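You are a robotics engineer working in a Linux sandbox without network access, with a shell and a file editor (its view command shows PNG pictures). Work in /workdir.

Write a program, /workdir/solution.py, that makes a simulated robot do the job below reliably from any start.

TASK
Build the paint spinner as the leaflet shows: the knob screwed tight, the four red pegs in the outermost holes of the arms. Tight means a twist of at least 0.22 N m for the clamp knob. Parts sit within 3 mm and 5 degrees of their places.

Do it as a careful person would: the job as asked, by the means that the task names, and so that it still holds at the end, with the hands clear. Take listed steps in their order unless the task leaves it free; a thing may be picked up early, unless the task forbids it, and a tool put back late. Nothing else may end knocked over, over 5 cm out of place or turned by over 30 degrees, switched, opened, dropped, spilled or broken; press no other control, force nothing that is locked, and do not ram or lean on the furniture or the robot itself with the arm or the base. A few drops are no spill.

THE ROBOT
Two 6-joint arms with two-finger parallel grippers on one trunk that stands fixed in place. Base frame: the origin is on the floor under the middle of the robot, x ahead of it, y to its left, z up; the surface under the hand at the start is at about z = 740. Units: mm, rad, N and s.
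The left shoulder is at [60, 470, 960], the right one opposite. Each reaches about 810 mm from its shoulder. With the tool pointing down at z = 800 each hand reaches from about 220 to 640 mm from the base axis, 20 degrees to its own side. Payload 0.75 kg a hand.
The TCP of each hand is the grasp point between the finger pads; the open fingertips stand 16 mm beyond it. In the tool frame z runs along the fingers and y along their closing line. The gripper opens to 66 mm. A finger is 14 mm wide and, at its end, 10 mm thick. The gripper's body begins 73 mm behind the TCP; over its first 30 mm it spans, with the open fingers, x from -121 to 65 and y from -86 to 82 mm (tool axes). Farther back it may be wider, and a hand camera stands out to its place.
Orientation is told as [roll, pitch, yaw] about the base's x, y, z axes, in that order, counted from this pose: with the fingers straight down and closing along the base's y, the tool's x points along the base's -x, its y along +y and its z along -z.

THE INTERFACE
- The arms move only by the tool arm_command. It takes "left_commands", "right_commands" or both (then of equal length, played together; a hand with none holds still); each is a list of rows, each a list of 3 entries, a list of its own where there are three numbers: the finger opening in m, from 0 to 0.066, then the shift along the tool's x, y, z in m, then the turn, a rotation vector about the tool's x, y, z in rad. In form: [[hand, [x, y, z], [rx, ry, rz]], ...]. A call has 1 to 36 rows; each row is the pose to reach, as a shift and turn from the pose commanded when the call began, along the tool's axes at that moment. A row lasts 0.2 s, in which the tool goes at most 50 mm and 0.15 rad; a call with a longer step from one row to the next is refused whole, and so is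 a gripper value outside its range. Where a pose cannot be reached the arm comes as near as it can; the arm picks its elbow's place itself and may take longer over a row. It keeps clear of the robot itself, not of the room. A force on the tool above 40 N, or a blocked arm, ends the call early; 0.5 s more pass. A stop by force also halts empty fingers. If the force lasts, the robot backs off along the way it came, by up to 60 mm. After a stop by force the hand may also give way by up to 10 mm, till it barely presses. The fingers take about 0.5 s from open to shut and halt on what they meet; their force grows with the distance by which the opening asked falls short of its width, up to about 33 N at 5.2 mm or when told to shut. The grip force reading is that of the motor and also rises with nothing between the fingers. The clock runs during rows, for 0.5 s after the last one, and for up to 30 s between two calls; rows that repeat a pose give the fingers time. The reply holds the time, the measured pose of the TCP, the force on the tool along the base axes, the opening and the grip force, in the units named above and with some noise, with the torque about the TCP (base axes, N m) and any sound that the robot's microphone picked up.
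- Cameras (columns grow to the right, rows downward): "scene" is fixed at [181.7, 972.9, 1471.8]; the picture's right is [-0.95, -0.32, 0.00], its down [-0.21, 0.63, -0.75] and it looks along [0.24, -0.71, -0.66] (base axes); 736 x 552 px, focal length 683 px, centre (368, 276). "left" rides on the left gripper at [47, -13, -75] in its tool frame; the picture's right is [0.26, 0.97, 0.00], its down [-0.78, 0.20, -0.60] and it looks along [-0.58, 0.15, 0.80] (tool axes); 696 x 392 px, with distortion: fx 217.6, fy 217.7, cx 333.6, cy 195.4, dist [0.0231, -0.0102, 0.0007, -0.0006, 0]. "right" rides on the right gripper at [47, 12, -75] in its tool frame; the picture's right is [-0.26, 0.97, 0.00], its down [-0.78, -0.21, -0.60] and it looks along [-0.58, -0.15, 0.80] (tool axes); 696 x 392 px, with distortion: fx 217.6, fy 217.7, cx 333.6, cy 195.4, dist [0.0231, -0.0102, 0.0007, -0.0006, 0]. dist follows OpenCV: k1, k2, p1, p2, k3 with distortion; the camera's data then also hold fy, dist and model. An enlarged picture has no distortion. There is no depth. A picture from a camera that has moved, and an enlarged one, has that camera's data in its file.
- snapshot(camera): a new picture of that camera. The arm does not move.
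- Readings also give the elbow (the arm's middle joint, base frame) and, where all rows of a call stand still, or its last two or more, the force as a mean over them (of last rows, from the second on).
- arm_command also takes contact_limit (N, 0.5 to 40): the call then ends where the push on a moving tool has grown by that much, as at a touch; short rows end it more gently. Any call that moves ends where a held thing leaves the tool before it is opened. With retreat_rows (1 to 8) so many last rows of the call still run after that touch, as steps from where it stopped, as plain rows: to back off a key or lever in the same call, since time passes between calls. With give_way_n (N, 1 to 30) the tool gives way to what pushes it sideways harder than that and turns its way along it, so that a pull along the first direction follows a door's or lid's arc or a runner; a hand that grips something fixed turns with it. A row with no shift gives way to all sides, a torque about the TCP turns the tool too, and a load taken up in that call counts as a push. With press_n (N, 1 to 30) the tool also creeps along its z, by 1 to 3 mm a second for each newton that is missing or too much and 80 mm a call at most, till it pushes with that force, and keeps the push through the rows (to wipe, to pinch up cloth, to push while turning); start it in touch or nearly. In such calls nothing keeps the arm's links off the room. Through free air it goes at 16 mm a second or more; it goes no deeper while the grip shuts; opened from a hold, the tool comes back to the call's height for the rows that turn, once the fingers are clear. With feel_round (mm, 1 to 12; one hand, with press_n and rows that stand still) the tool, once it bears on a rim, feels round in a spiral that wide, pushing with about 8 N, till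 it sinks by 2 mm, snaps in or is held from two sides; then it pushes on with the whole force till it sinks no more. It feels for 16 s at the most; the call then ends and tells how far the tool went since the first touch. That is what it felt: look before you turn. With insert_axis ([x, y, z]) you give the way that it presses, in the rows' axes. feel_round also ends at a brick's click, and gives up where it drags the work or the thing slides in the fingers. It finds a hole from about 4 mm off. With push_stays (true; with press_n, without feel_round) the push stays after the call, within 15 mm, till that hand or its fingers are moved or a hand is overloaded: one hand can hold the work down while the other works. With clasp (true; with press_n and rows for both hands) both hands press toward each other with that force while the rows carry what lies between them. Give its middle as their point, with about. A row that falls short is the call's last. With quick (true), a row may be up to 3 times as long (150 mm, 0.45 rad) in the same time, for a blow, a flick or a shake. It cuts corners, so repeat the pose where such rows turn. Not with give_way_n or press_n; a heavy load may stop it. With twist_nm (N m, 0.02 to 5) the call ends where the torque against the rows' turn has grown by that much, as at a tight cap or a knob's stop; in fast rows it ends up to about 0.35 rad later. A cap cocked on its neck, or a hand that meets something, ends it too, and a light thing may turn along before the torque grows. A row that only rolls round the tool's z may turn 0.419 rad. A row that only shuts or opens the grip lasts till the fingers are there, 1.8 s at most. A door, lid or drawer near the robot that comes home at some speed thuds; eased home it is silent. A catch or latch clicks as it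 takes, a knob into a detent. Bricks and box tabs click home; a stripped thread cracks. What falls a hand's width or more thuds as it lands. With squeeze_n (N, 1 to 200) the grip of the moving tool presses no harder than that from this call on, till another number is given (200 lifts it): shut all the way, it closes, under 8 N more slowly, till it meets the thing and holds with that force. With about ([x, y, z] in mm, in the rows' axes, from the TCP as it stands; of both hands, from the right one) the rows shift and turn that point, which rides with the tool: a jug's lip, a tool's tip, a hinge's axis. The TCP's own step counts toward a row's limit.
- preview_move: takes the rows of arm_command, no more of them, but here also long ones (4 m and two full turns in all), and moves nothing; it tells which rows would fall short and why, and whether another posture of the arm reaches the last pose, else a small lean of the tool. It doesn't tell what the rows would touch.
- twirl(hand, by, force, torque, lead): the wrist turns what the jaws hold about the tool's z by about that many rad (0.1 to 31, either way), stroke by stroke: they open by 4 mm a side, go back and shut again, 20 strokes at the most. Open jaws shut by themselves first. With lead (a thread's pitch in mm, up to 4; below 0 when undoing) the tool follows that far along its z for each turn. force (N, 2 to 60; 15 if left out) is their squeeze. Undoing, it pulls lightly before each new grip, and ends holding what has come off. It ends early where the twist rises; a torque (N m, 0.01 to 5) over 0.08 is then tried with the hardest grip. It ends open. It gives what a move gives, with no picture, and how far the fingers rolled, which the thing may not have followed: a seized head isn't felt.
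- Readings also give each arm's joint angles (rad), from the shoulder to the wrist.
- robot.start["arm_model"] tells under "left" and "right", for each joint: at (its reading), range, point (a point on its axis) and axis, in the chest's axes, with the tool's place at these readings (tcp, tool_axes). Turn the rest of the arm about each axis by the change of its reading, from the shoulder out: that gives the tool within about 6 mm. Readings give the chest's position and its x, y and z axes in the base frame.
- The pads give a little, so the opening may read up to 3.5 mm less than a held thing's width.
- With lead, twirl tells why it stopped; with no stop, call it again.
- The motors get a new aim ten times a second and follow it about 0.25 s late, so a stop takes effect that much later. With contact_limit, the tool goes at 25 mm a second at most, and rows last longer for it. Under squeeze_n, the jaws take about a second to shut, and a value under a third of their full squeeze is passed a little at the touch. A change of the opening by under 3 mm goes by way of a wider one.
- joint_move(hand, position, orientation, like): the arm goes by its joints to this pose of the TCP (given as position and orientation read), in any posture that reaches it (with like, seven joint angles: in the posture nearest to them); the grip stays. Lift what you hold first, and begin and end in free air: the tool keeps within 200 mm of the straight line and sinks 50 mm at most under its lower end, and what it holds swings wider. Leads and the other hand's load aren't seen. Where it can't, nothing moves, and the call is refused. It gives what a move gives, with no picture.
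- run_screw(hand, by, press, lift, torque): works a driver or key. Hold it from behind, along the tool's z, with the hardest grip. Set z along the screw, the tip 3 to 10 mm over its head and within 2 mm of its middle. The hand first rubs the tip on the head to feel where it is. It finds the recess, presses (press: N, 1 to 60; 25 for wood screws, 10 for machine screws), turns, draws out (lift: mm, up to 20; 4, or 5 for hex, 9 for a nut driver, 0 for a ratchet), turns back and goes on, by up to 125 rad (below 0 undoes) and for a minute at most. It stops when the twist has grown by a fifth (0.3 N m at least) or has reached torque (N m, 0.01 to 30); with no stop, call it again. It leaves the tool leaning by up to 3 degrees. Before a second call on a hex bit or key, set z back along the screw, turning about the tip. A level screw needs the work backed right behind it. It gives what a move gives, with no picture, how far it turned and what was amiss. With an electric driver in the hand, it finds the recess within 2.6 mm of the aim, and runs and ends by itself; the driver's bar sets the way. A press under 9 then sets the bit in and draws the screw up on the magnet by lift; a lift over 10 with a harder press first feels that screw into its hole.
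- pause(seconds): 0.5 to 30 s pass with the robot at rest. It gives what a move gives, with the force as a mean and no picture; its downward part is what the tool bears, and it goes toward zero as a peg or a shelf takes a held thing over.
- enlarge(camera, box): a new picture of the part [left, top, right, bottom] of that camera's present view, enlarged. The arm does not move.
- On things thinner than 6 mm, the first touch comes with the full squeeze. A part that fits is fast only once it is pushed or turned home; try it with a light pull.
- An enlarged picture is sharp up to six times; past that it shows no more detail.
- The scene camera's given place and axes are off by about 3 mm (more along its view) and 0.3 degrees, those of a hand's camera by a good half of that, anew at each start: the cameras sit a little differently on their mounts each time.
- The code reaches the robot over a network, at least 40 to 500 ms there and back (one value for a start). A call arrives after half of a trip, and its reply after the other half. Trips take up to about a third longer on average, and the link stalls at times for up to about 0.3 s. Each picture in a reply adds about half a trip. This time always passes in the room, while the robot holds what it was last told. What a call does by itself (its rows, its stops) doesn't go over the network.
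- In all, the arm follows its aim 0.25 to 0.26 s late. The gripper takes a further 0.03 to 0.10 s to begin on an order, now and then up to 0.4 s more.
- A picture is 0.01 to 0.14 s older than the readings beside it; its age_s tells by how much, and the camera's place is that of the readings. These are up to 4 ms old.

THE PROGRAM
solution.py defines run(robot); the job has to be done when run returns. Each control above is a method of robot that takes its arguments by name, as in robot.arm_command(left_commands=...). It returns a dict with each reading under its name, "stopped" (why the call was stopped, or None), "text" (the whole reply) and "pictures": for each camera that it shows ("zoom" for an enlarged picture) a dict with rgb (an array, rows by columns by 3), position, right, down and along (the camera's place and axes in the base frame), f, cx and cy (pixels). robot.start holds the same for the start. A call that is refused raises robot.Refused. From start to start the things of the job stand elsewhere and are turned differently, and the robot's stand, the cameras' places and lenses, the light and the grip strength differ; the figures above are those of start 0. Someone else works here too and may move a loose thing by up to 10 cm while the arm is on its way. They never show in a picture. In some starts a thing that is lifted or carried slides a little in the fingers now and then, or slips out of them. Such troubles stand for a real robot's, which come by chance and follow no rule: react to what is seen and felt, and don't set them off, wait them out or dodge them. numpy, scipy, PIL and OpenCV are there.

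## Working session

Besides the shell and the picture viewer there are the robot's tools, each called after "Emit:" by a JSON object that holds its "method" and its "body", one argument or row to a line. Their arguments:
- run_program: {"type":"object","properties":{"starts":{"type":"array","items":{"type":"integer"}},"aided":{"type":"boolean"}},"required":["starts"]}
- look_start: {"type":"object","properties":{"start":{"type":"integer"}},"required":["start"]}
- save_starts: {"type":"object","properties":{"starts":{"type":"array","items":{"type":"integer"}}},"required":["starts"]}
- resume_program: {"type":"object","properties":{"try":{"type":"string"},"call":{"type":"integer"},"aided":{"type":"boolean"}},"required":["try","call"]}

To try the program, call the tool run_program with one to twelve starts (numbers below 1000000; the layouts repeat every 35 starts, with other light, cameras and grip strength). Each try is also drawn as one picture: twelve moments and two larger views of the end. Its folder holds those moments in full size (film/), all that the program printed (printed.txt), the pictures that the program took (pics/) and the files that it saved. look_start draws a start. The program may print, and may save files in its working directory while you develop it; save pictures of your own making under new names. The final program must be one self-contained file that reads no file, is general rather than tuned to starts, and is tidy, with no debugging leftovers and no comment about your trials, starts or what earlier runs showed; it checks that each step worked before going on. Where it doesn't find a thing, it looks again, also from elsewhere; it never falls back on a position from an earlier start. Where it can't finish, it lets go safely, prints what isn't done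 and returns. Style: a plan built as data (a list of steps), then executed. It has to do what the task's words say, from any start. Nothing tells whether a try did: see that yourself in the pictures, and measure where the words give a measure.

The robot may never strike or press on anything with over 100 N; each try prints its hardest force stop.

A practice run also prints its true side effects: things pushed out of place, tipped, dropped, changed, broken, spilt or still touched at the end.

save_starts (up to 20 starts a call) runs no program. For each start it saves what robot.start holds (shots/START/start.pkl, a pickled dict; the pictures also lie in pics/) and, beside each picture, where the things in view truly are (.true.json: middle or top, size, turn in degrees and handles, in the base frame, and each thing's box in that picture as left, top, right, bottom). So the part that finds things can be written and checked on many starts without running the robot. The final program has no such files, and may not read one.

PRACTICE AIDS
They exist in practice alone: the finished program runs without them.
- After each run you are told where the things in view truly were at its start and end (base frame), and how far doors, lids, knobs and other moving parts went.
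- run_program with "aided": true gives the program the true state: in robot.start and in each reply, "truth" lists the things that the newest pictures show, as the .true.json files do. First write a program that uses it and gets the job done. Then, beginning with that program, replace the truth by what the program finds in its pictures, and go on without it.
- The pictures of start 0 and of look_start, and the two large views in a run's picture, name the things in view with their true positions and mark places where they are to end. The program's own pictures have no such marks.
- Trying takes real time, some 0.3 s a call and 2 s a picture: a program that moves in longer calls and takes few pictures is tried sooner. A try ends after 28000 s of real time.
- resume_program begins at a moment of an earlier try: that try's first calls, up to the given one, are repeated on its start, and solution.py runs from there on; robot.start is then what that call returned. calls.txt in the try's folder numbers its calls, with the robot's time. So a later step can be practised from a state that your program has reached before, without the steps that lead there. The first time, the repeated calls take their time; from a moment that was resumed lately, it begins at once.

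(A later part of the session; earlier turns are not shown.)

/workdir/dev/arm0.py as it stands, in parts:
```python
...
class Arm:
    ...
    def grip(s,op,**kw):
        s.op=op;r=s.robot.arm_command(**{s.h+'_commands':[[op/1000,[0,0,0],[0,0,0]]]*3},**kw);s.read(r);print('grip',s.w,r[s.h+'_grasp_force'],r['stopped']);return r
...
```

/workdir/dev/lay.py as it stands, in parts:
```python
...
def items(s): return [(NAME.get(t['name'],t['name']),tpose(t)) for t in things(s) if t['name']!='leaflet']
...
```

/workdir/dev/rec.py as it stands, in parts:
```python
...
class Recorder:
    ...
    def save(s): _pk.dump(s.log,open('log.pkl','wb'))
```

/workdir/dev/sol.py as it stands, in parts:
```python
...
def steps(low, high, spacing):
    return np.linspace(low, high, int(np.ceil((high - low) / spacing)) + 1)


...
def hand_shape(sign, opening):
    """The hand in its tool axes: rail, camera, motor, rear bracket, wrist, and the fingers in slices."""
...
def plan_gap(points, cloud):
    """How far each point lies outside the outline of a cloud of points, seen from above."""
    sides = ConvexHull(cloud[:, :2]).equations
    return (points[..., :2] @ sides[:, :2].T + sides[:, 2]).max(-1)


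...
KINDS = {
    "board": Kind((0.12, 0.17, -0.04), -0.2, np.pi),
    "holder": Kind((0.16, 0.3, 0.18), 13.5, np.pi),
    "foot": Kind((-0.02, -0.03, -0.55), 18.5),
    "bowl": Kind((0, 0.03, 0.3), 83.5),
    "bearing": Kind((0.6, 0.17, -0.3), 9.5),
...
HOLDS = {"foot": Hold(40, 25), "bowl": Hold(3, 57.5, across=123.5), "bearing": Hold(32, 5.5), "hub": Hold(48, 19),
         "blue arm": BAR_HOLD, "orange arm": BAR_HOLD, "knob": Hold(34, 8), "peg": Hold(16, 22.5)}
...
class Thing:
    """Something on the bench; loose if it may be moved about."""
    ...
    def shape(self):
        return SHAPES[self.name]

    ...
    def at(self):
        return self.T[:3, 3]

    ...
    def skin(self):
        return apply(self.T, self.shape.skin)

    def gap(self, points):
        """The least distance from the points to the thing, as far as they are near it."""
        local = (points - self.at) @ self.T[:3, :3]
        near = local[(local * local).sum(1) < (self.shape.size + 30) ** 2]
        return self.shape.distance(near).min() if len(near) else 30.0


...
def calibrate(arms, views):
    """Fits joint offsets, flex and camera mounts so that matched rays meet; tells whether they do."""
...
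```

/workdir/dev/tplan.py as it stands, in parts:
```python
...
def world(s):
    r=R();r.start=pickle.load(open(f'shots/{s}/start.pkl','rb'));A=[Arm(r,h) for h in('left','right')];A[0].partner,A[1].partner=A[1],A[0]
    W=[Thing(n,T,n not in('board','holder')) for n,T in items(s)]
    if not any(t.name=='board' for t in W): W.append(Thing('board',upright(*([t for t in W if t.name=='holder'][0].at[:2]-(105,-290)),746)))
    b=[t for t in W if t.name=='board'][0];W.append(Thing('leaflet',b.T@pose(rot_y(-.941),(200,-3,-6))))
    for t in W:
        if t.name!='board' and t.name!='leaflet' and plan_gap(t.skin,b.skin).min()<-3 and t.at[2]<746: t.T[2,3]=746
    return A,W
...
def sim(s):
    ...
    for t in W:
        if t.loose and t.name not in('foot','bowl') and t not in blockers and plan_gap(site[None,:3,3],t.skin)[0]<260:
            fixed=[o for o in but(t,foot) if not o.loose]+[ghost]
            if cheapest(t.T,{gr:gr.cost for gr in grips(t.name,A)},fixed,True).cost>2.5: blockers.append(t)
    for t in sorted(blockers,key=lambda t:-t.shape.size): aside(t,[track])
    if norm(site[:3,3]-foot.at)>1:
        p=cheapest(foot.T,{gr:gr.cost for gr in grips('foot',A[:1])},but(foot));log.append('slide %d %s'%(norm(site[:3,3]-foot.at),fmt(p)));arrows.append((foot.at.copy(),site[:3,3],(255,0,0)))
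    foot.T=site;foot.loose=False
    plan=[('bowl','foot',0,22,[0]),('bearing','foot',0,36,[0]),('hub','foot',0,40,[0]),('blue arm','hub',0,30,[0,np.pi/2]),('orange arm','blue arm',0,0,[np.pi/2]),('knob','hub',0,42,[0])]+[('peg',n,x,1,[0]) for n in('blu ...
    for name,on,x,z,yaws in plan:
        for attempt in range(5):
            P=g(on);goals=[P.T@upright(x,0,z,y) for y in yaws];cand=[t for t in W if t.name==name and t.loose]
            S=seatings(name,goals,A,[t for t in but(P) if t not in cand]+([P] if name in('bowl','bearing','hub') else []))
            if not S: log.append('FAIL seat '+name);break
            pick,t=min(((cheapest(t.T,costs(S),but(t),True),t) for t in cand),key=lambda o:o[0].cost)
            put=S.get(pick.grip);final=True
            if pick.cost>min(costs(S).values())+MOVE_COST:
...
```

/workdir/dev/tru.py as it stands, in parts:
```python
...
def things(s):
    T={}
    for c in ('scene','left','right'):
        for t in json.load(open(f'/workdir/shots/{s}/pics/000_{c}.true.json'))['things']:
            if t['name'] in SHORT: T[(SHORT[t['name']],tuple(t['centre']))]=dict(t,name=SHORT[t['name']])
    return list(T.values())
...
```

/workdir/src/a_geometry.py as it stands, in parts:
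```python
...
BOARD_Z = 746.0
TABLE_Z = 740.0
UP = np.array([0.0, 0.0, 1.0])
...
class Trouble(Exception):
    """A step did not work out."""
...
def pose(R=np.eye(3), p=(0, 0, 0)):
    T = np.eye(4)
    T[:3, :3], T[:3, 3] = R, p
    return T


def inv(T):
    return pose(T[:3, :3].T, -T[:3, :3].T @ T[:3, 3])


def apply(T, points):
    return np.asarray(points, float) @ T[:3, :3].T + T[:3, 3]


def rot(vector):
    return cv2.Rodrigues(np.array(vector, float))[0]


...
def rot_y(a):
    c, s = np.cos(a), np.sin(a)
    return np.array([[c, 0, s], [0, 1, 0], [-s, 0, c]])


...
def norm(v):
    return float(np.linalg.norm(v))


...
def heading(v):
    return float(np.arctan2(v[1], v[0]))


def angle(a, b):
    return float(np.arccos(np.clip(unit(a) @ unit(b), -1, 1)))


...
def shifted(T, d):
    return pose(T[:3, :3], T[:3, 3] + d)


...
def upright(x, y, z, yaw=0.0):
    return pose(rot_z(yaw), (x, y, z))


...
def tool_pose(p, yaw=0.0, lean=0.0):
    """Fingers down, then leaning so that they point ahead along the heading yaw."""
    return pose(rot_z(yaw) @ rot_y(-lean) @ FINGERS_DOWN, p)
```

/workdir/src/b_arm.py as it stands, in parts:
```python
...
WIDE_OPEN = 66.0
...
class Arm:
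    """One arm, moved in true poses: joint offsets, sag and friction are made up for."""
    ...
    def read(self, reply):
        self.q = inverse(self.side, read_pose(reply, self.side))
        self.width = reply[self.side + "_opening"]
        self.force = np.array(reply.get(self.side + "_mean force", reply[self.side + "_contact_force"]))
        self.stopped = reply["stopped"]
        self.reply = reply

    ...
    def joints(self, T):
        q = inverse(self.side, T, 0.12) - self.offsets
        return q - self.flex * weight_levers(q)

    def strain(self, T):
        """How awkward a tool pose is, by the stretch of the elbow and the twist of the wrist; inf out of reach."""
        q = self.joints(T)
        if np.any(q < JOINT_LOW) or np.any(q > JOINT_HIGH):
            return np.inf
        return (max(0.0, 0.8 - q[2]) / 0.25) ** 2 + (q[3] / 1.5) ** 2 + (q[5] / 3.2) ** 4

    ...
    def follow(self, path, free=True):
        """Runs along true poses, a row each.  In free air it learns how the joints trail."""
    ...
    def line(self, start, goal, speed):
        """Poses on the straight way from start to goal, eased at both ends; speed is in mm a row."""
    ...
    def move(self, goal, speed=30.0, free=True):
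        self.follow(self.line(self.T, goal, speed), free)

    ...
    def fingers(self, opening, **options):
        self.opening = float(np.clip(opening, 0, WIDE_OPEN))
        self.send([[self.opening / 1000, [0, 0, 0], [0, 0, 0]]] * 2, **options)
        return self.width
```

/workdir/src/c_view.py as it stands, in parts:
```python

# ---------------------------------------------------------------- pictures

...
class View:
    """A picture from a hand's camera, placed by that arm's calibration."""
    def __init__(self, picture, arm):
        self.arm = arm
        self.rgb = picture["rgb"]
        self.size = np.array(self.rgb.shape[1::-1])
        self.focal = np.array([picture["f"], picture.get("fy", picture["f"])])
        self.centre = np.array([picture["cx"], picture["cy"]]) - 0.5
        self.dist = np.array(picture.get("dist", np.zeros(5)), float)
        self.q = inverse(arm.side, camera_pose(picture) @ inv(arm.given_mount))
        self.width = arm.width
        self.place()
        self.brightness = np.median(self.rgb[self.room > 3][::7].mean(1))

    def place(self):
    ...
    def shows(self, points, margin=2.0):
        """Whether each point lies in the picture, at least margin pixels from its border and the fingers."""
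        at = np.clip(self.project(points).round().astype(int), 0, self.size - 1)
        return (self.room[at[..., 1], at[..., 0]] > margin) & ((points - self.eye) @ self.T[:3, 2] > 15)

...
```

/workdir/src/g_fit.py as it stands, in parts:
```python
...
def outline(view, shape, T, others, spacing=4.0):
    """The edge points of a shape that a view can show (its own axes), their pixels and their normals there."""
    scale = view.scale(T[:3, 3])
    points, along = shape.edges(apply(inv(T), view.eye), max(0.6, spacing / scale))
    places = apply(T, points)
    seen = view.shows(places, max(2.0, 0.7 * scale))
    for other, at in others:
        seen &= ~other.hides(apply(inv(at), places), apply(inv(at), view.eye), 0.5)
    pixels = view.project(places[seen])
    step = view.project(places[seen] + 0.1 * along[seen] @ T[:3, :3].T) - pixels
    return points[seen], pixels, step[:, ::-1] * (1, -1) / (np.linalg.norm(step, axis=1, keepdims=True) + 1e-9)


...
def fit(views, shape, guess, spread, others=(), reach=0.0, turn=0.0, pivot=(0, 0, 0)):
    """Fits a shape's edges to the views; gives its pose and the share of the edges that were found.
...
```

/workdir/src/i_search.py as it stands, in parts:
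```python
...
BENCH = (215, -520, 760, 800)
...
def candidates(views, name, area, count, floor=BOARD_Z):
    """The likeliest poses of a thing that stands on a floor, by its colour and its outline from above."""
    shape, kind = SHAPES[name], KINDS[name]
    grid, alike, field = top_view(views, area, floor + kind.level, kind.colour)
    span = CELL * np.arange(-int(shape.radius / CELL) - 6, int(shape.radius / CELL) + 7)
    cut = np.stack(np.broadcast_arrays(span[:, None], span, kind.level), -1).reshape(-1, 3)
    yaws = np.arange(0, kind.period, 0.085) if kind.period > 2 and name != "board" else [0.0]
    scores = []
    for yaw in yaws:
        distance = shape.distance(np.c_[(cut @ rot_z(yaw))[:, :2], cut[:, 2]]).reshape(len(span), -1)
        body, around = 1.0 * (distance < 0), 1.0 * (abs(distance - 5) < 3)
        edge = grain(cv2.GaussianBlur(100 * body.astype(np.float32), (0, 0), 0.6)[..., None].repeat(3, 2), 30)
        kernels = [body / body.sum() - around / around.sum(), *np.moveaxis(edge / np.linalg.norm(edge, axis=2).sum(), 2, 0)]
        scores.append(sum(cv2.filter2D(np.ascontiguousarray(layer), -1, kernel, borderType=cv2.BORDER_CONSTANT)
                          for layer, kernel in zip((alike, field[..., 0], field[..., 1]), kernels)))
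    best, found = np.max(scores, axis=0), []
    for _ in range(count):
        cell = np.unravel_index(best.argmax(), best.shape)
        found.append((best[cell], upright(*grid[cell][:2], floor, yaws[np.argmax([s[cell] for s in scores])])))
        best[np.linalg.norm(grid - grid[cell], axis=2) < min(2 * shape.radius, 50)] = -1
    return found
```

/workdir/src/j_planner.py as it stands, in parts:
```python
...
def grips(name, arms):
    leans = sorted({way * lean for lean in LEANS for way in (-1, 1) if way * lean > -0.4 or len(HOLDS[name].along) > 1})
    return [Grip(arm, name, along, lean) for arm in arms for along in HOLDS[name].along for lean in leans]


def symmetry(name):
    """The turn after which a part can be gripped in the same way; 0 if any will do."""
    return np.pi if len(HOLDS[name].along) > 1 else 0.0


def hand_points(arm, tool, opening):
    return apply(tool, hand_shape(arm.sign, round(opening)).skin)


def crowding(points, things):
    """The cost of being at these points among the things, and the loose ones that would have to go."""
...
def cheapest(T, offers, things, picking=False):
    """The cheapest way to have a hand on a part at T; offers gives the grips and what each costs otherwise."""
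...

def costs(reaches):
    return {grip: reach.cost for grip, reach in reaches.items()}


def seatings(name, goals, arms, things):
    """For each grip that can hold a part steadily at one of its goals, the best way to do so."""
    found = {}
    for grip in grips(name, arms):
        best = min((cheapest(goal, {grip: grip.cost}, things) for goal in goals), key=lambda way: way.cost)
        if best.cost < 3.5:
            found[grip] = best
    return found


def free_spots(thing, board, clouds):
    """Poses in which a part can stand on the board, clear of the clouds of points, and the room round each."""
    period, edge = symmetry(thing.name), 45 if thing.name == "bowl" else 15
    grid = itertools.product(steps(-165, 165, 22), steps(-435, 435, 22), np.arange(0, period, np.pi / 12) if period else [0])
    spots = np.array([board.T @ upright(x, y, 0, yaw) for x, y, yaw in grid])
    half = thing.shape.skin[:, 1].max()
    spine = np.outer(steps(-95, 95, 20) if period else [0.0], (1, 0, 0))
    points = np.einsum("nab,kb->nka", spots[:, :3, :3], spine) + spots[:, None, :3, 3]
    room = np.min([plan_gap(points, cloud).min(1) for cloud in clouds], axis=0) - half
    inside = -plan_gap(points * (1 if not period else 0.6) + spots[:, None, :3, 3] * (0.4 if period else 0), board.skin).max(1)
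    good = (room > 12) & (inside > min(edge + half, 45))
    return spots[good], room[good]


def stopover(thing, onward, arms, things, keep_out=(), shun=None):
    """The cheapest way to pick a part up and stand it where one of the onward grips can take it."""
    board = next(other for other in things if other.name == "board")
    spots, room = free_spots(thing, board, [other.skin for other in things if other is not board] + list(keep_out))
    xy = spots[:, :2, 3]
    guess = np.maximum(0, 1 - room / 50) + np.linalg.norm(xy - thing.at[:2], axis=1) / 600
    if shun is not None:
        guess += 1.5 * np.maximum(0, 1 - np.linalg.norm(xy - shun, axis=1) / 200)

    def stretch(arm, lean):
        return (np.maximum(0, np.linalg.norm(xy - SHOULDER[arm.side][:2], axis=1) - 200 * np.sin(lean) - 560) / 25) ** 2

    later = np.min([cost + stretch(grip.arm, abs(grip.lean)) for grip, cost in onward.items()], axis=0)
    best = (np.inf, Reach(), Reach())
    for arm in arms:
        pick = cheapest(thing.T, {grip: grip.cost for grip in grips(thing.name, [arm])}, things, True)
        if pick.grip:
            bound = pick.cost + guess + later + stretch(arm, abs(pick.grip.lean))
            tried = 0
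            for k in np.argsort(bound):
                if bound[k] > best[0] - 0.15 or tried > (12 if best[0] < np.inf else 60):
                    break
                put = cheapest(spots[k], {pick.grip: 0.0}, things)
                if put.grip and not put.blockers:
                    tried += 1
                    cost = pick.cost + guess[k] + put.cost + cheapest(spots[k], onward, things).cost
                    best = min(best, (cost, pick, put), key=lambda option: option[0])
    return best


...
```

```bash
cd /workdir && python3 - <<'E'
def sub(f,a,b,n=1):
    s=open(f).read();assert a in s,(f,a);open(f,'w').write(s.replace(a,b,n))
sub('src/c_view.py','''        self.width = arm.width
        self.place()''','''        self.width = arm.width
        self.screens = []
        self.place()''')
sub('src/g_fit.py','for other, at in others:','for other, at in [*others, *view.screens]:')
sub('src/i_search.py','< min(2 * shape.radius, 50)]','< np.clip(2 * shape.radius, 24, 50)]')
sub('src/j_planner.py','''def stopover(thing, onward, arms, things, keep_out=(), shun=None):
    """The cheapest way to pick a part up and stand it where one of the onward grips can take it."""
    board = next(other for other in things if other.name == "board")
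    spots, room = free_spots(thing, board, [other.skin for other in things if other is not board] + list(keep_out))''',
'''def stopover(thing, onward, arms, things, coming=(), keep_out=(), shun=None):
    """The cheapest way to pick a part up and stand it where one of the onward grips can take it,
    also when the coming things are there."""
    board = next(other for other in things if other.name == "board")
    spots, room = free_spots(thing, board, [other.skin for other in [*things, *coming] if other is not board] + [*keep_out])''')
sub('src/j_planner.py','cheapest(spots[k], onward, things).cost','cheapest(spots[k], onward, [*things, *coming]).cost')
sub('src/j_planner.py','{grip: grip.cost}, things) for goal in goals), key=lambda way: way.cost)\n        if best.cost < 3.5:','{grip: 1.7 * grip.cost}, things) for goal in goals), key=lambda way: way.cost)\n        if best.cost < 4:')
sub('src/j_planner.py','''def costs(reaches):
    return {grip: reach.cost for grip, reach in reaches.items()}


''','''def any_grip(name, arms):
    return {grip: grip.cost for grip in grips(name, arms)}


''')
sub('src/j_planner.py','{grip: grip.cost for grip in grips(thing.name, [arm])}','any_grip(thing.name, [arm])')
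sub('src/j_planner.py','''    period, edge = symmetry(thing.name), 45 if thing.name == "bowl" else 15
''','''    period = symmetry(thing.name)
''')
sub('src/j_planner.py','''    inside = -plan_gap(points * (1 if not period else 0.6) + spots[:, None, :3, 3] * (0.4 if period else 0), board.skin).max(1)
    good = (room > 12) & (inside > min(edge + half, 45))
''','''    middle = points[:, abs(spine[:, 0]) < 55]
    good = (room > 12) & (plan_gap(middle, board.skin).max(1) < -min(half + 12, 45))
''')
E
cat > src/k_bench.py <<'E'


# ---------------------------------------------------------------- looking and moving about

CONTENTS = ("board", "holder", "foot", "bowl", "blue arm", "orange arm", "hub", "knob", "bearing") + 4 * ("peg",)
ROTOR = ("hub", "blue arm", "orange arm", "knob", "peg")
LEAFLET_ON_BOARD = pose(rot_y(-0.941), (200, -3, -6))
# Tool poses (x, y, z, yaw, lean) from which the bench is first pictured.
SURVEY = {
    "left": [(300, 560, 1000, 0, 0.15), (420, 520, 1000, 0, 0.5), (400, 250, 980, -0.2, 0.5), (280, 250, 1000, 0.5, 0.1),
             (300, 60, 960, -0.9, 0.1), (430, 90, 960, -0.5, 0.45), (400, 200, 940, -1.7, 0), (520, 260, 940, -2.6, -0.3)],
    "right": [(290, -350, 1000, 0, 0.15), (430, -330, 1000, -0.2, 0.5), (480, -250, 950, -1.0, 0.1),
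              (290, -170, 1000, -0.3, 0.15), (430, -90, 960, 0.4, 0.5), (300, -60, 960, 0.9, 0.1), (420, -220, 940, 1.7, 0),
              (580, -230, 930, 2.7, -0.4)],
}
SEEN = 0.45


class Bench:
    """The two arms, what is known of the things before them, and the part in hand."""

    def __init__(self, robot):
        self.robot = robot
        self.arms = left, right = Arm(robot, "left"), Arm(robot, "right")
        left.partner, right.partner = right, left
        self.things = []
        self.held = self.grip = self.in_hand = None

    def named(self, name):
        return next(thing for thing in self.things if thing.name == name)

    def but(self, *these):
        return [thing for thing in self.things if thing not in these]

    def travel(self, arm, goal, alone=True):
        """Takes a hand up, over the things and down to goal; the other one first gets out of its way."""
        if alone:
            self.park(arm.partner)
        load, speed = hand_shape(arm.sign, round(arm.width)).skin[::3], 35.0
        if self.held and self.grip.arm is arm:
            load, speed = np.vstack([load, apply(self.in_hand, self.held.shape.skin)]), 15.0
        start, leaflet = arm.T, [thing for thing in self.things if thing.name == "leaflet"]
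        swept = np.vstack([apply(T, load[::5]) for T in [start] + arm.line(start, goal, 45)])
        top = max([BOARD_Z + 45] + [thing.skin[:, 2].max() for thing in self.but(self.held, *leaflet)
                                    if plan_gap(swept, thing.skin).min() < 40])
        drop = max(T[2, 3] - apply(T, load)[:, 2].min() for T in [start] + arm.line(start, goal, 45))
        up, over = (shifted(T, max(0.0, top + 18 + drop - T[2, 3]) * UP) for T in (start, goal))
        for back in (0, 50, 100, 150):
            stops = [start, up] + [shifted(T, (-back, 0, 0)) for T in (up, over) if back] + [over, goal]
            legs = [arm.line(a, b, speed) for a, b in zip(stops, stops[1:])]
            if all(thing.gap(apply(T, load)) > 6 for thing in leaflet for leg in legs[1:-1] for T in leg[:-1]):
                break
        arm.follow(sum(legs, []))

    def park(self, arm):
        rest = tool_pose((260, arm.sign * 520, 1030))
        if norm(arm.T[:3, 3] - rest[:3, 3]) > 40:
            self.travel(arm, rest, alone=False)

    def snapshot(self, arm):
        return View(self.robot.snapshot(camera=arm.side)["pictures"][arm.side], arm)

    def closeup(self, arm, centres, radius):
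        """An enlarged picture of the surroundings of some points."""
        lens = self.robot.start["pictures"][arm.side]
        size = np.array(lens["rgb"].shape[1::-1])
        local = apply(inv(arm.T @ arm.mount), centres).reshape(-1, 3)
        pixels, span = local[:, :2] / local[:, 2:] * lens["f"] + (lens["cx"], lens["cy"]), radius / local[:, 2:] * lens["f"]
        low, high = np.clip((pixels - span).min(0), 0, size), np.clip((pixels + span).max(0), 0, size)
        half = size / 2 * np.clip(((high - low) / size).max(), 1 / 6, 1)
        middle = np.clip((low + high) / 2, half, size - half)
        box = [int(x) for x in np.r_[middle - half, middle + half]]
        return View(self.robot.enlarge(camera=arm.side, box=box)["pictures"]["zoom"], arm)

    def screens(self, thing):
        """The things that may hide some of this one."""
        return [(other.shape, other.T) for other in self.but(thing, self.held) if other.name not in ("board", "leaflet")
                and norm(other.at - thing.at) < other.shape.size + thing.shape.size + 120]

    def stances(self, thing):
        """How a thing may stand at its place, on the board, on the table or across the edge: poses and spreads."""
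        T = upright(*thing.at[:2], BOARD_Z, heading(thing.T[:3, 0]))
        flat, found = (6, 6, 1.5, 0.008, 0.008, 0.15), []
        if thing.name == "board":
            return [(T, flat)]
        board = self.named("board")
        local = apply(inv(board.T), T[:3, 3])
        beyond = abs(local[:2]) - board.shape.skin[:, :2].max(0)
        out, past = board.T[:3, beyond.argmax()] * np.sign(local[beyond.argmax()]), beyond.max()
        extent = (thing.shape.skin[thing.shape.skin[:, 2] < 2] @ T[:3, :3].T @ out).max()
        if past < 4:
            found.append((T, flat))
        if -4 < past < extent + 2 and extent > 10:
            edge = pose(p=T[:3, 3] - past * out)
            tilt = np.arcsin((BOARD_Z - TABLE_Z) / (max(past, 0) + extent))
            found.append((edge @ pose(rot(tilt * np.cross(UP, out))) @ inv(edge) @ T, (6, 6, 2.5, 0.06, 0.06, 0.15)))
        if past > min(extent - 4, 15):
            found.append((shifted(T, (TABLE_Z - BOARD_Z) * UP), flat))
        return found

    def fit_standing(self, thing, views, reach):
        """Fits a thing that stands near where it is thought to be; gives its pose and the support for it."""
        period = KINDS[thing.name].period
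        turn = 0.0 if not period else period / 2 if period < 2 else min(0.07, reach / thing.shape.radius)
        return max((fit(views, thing.shape, T, spread, self.screens(thing), reach, turn) for T, spread in self.stances(thing)),
                   key=lambda found: found[1])

    def search(self, thing, views, guesses):
        """Of the guesses, the one that fits best and is no other thing: its merit and its pose."""
        best = (0.0, guesses[0][1])
        for score, T in guesses:
            trial = Thing(thing.name, T)
            near = [view for view in views if view.shows(apply(T, [(0, 0, KINDS[thing.name].level)]), 5)[0]]
            near = sorted(views if thing.shape.size > 200 else near, key=lambda view: -norm(view.eye - trial.at))
            if near and score > best[0]:
                trial.T, support = self.fit_standing(trial, near if thing.shape.size > 200 else near[-4:], 6)
                if all(other.gap(trial.skin) > -3 for other in self.but(thing) if other.name not in ("board", "leaflet")):
                    best = max(best, (score * support, trial.T), key=lambda found: found[0])
        return best

    def lookout(self, point, before):
        """Pictures a point from close by and above, from another side than the views before."""
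        options = []
        for arm, yaw, lean in itertools.product(self.arms, np.arange(12) * np.pi / 6, (-0.55, -0.3, 0.0, 0.3, 0.5)):
            T = tool_pose((0, 0, 0), yaw, lean)
            T = shifted(T, point - apply(T, (-90, 0, 180)))
            T[2, 3] = max(T[2, 3], 915)
            eye = apply(T, arm.mount[:3, 3])
            same = sum(np.exp(-norm(eye - view.eye) / 70) for view in before)
            options.append((0.3 * arm.strain(T) + (angle(eye - point, UP) / 0.6) ** 2 + 3 * same, arm, T))
        for cost, arm, T in sorted(options, key=lambda option: option[0]):
            if cost < np.inf and crowding(hand_points(arm, T, WIDE_OPEN), self.things)[0] < 0.1:
                self.travel(arm, T)
                arm.fingers(WIDE_OPEN)
                return [self.snapshot(arm)]
        return []

    def find(self, thing):
        """Looks for a thing round its last place, from two sides, and then all over the bench."""
        grid = [np.array([x, y, BOARD_Z]) for x in (320, 470, 620) for y in steps(-400, 680, 180)]
        last, views = np.r_[thing.at[:2], BOARD_Z], []
        for point in [last, last] + sorted(grid, key=lambda point: norm(point - last)):
            views = views[-2:] + self.lookout(point, views)
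            reach = 130 + thing.shape.radius
            area = (*(point[:2] - reach), *(point[:2] + reach))
            merit, T = self.search(thing, views, candidates(views, thing.name, area, 5))
            if merit > SEEN:
                thing.T = T
                return
        raise Trouble(f"the {thing.name} is nowhere to be seen")

    def survey(self):
        """Pictures the bench, calibrates the hands and finds everything."""
        views = []
        for arm in self.arms:
            self.park(arm)
        for shift in (0, 35, -35):
            for arm in self.arms:
                for x, y, z, yaw, lean in SURVEY[arm.side]:
                    arm.move(tool_pose((x - abs(shift), y + shift, z), yaw + shift / 150, lean), 35)
                    views.append(self.snapshot(arm))
                self.park(arm)
            if calibrate(self.arms, views):
                break
        else:
            raise Trouble("the hands' pictures do not agree")
        self.things, missing = [], []
        guesses = {name: candidates(views, name, BENCH, CONTENTS.count(name) + 3) for name in set(CONTENTS)}
        for name in CONTENTS:
            thing = Thing(name, np.eye(4), loose=name in HOLDS)
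            merit, thing.T = self.search(thing, views, guesses[name])
            (self.things if merit > SEEN or name == "board" else missing).append(thing)
        leaflet = Thing("leaflet", self.named("board").T @ LEAFLET_ON_BOARD)
        T, support = fit(views, leaflet.shape, leaflet.T, (2, 12, 8, 0.02, 0.01, 0.02), reach=16)
        self.things.append(Thing("leaflet", T) if support > SEEN else leaflet)
        for thing in missing:
            self.find(thing)
            self.things.append(thing)
E
cat > dev/exp_survey2.py <<'E'
def run(robot):
    robot=Recorder(robot)
    try:
        B=Bench(robot);B.survey()
        _pk.dump(([(a.offsets,a.flex,a.mount) for a in B.arms],[(t.name,t.T) for t in B.things]),open('world.pkl','wb'))
    finally: robot.save()
E
python3 build.py dev/rec.py dev/exp_survey2.py && python3 - <<'E'
import sys;sys.path.insert(0,'dev')
from tplan import *
A,W=world(4)
for a in A:
    for x,y,z,yaw,lean in SURVEY[a.side]:
        T=tool_pose((x,y,z),yaw,lean);print(a.side,np.round(a.joints(T)*100),'%.1f'%a.strain(T),'leaflet %.0f'%W[-1].gap(hand_points(a,T,66)))
E
```

```text
left [ 40. -41. 219.  -6. 123.  42.] 0.0 leaflet 30
left [ 19. -25. 213. -13.  78.  26.] 0.0 leaflet 30
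left [-68.  -7. 201.  32.  78. -67.] 0.0 leaflet 279
left [ -85.  -15.  195.   10.  133. -137.] 0.0 leaflet 382
left [-105.   36.  141.    2.  127.  -15.] 0.0 leaflet 334
left [-86.  35. 149.  20.  88. -45.] 0.0 leaflet 235
left [-67.  31. 156.   0. 127. 103.] 0.0 leaflet 236
left [-53.  45. 137.  28. 119. 198.] 0.2 leaflet 147
right [ 54. -39. 217.  -8. 123.  56.] 0.0 leaflet 30
right [ 52.  -9. 196. -41.  92.  91.] 0.1 leaflet 30
right [ 52.  43. 134. -10. 137. 154.] 0.1 leaflet 30
right [ 99.   5. 172. -15. 133. 132.] 0.0 leaflet 30
right [ 88.  34. 152. -30.  85.  63.] 0.0 leaflet 244
right [105.  36. 141.  -2. 127.  15.] 0.0 leaflet 334
right [  61.   32.  154.    0.  128. -109.] 0.0 leaflet 306
right [  55.   66.  108.  -36.  120. -206.] 0.2 leaflet 163
```

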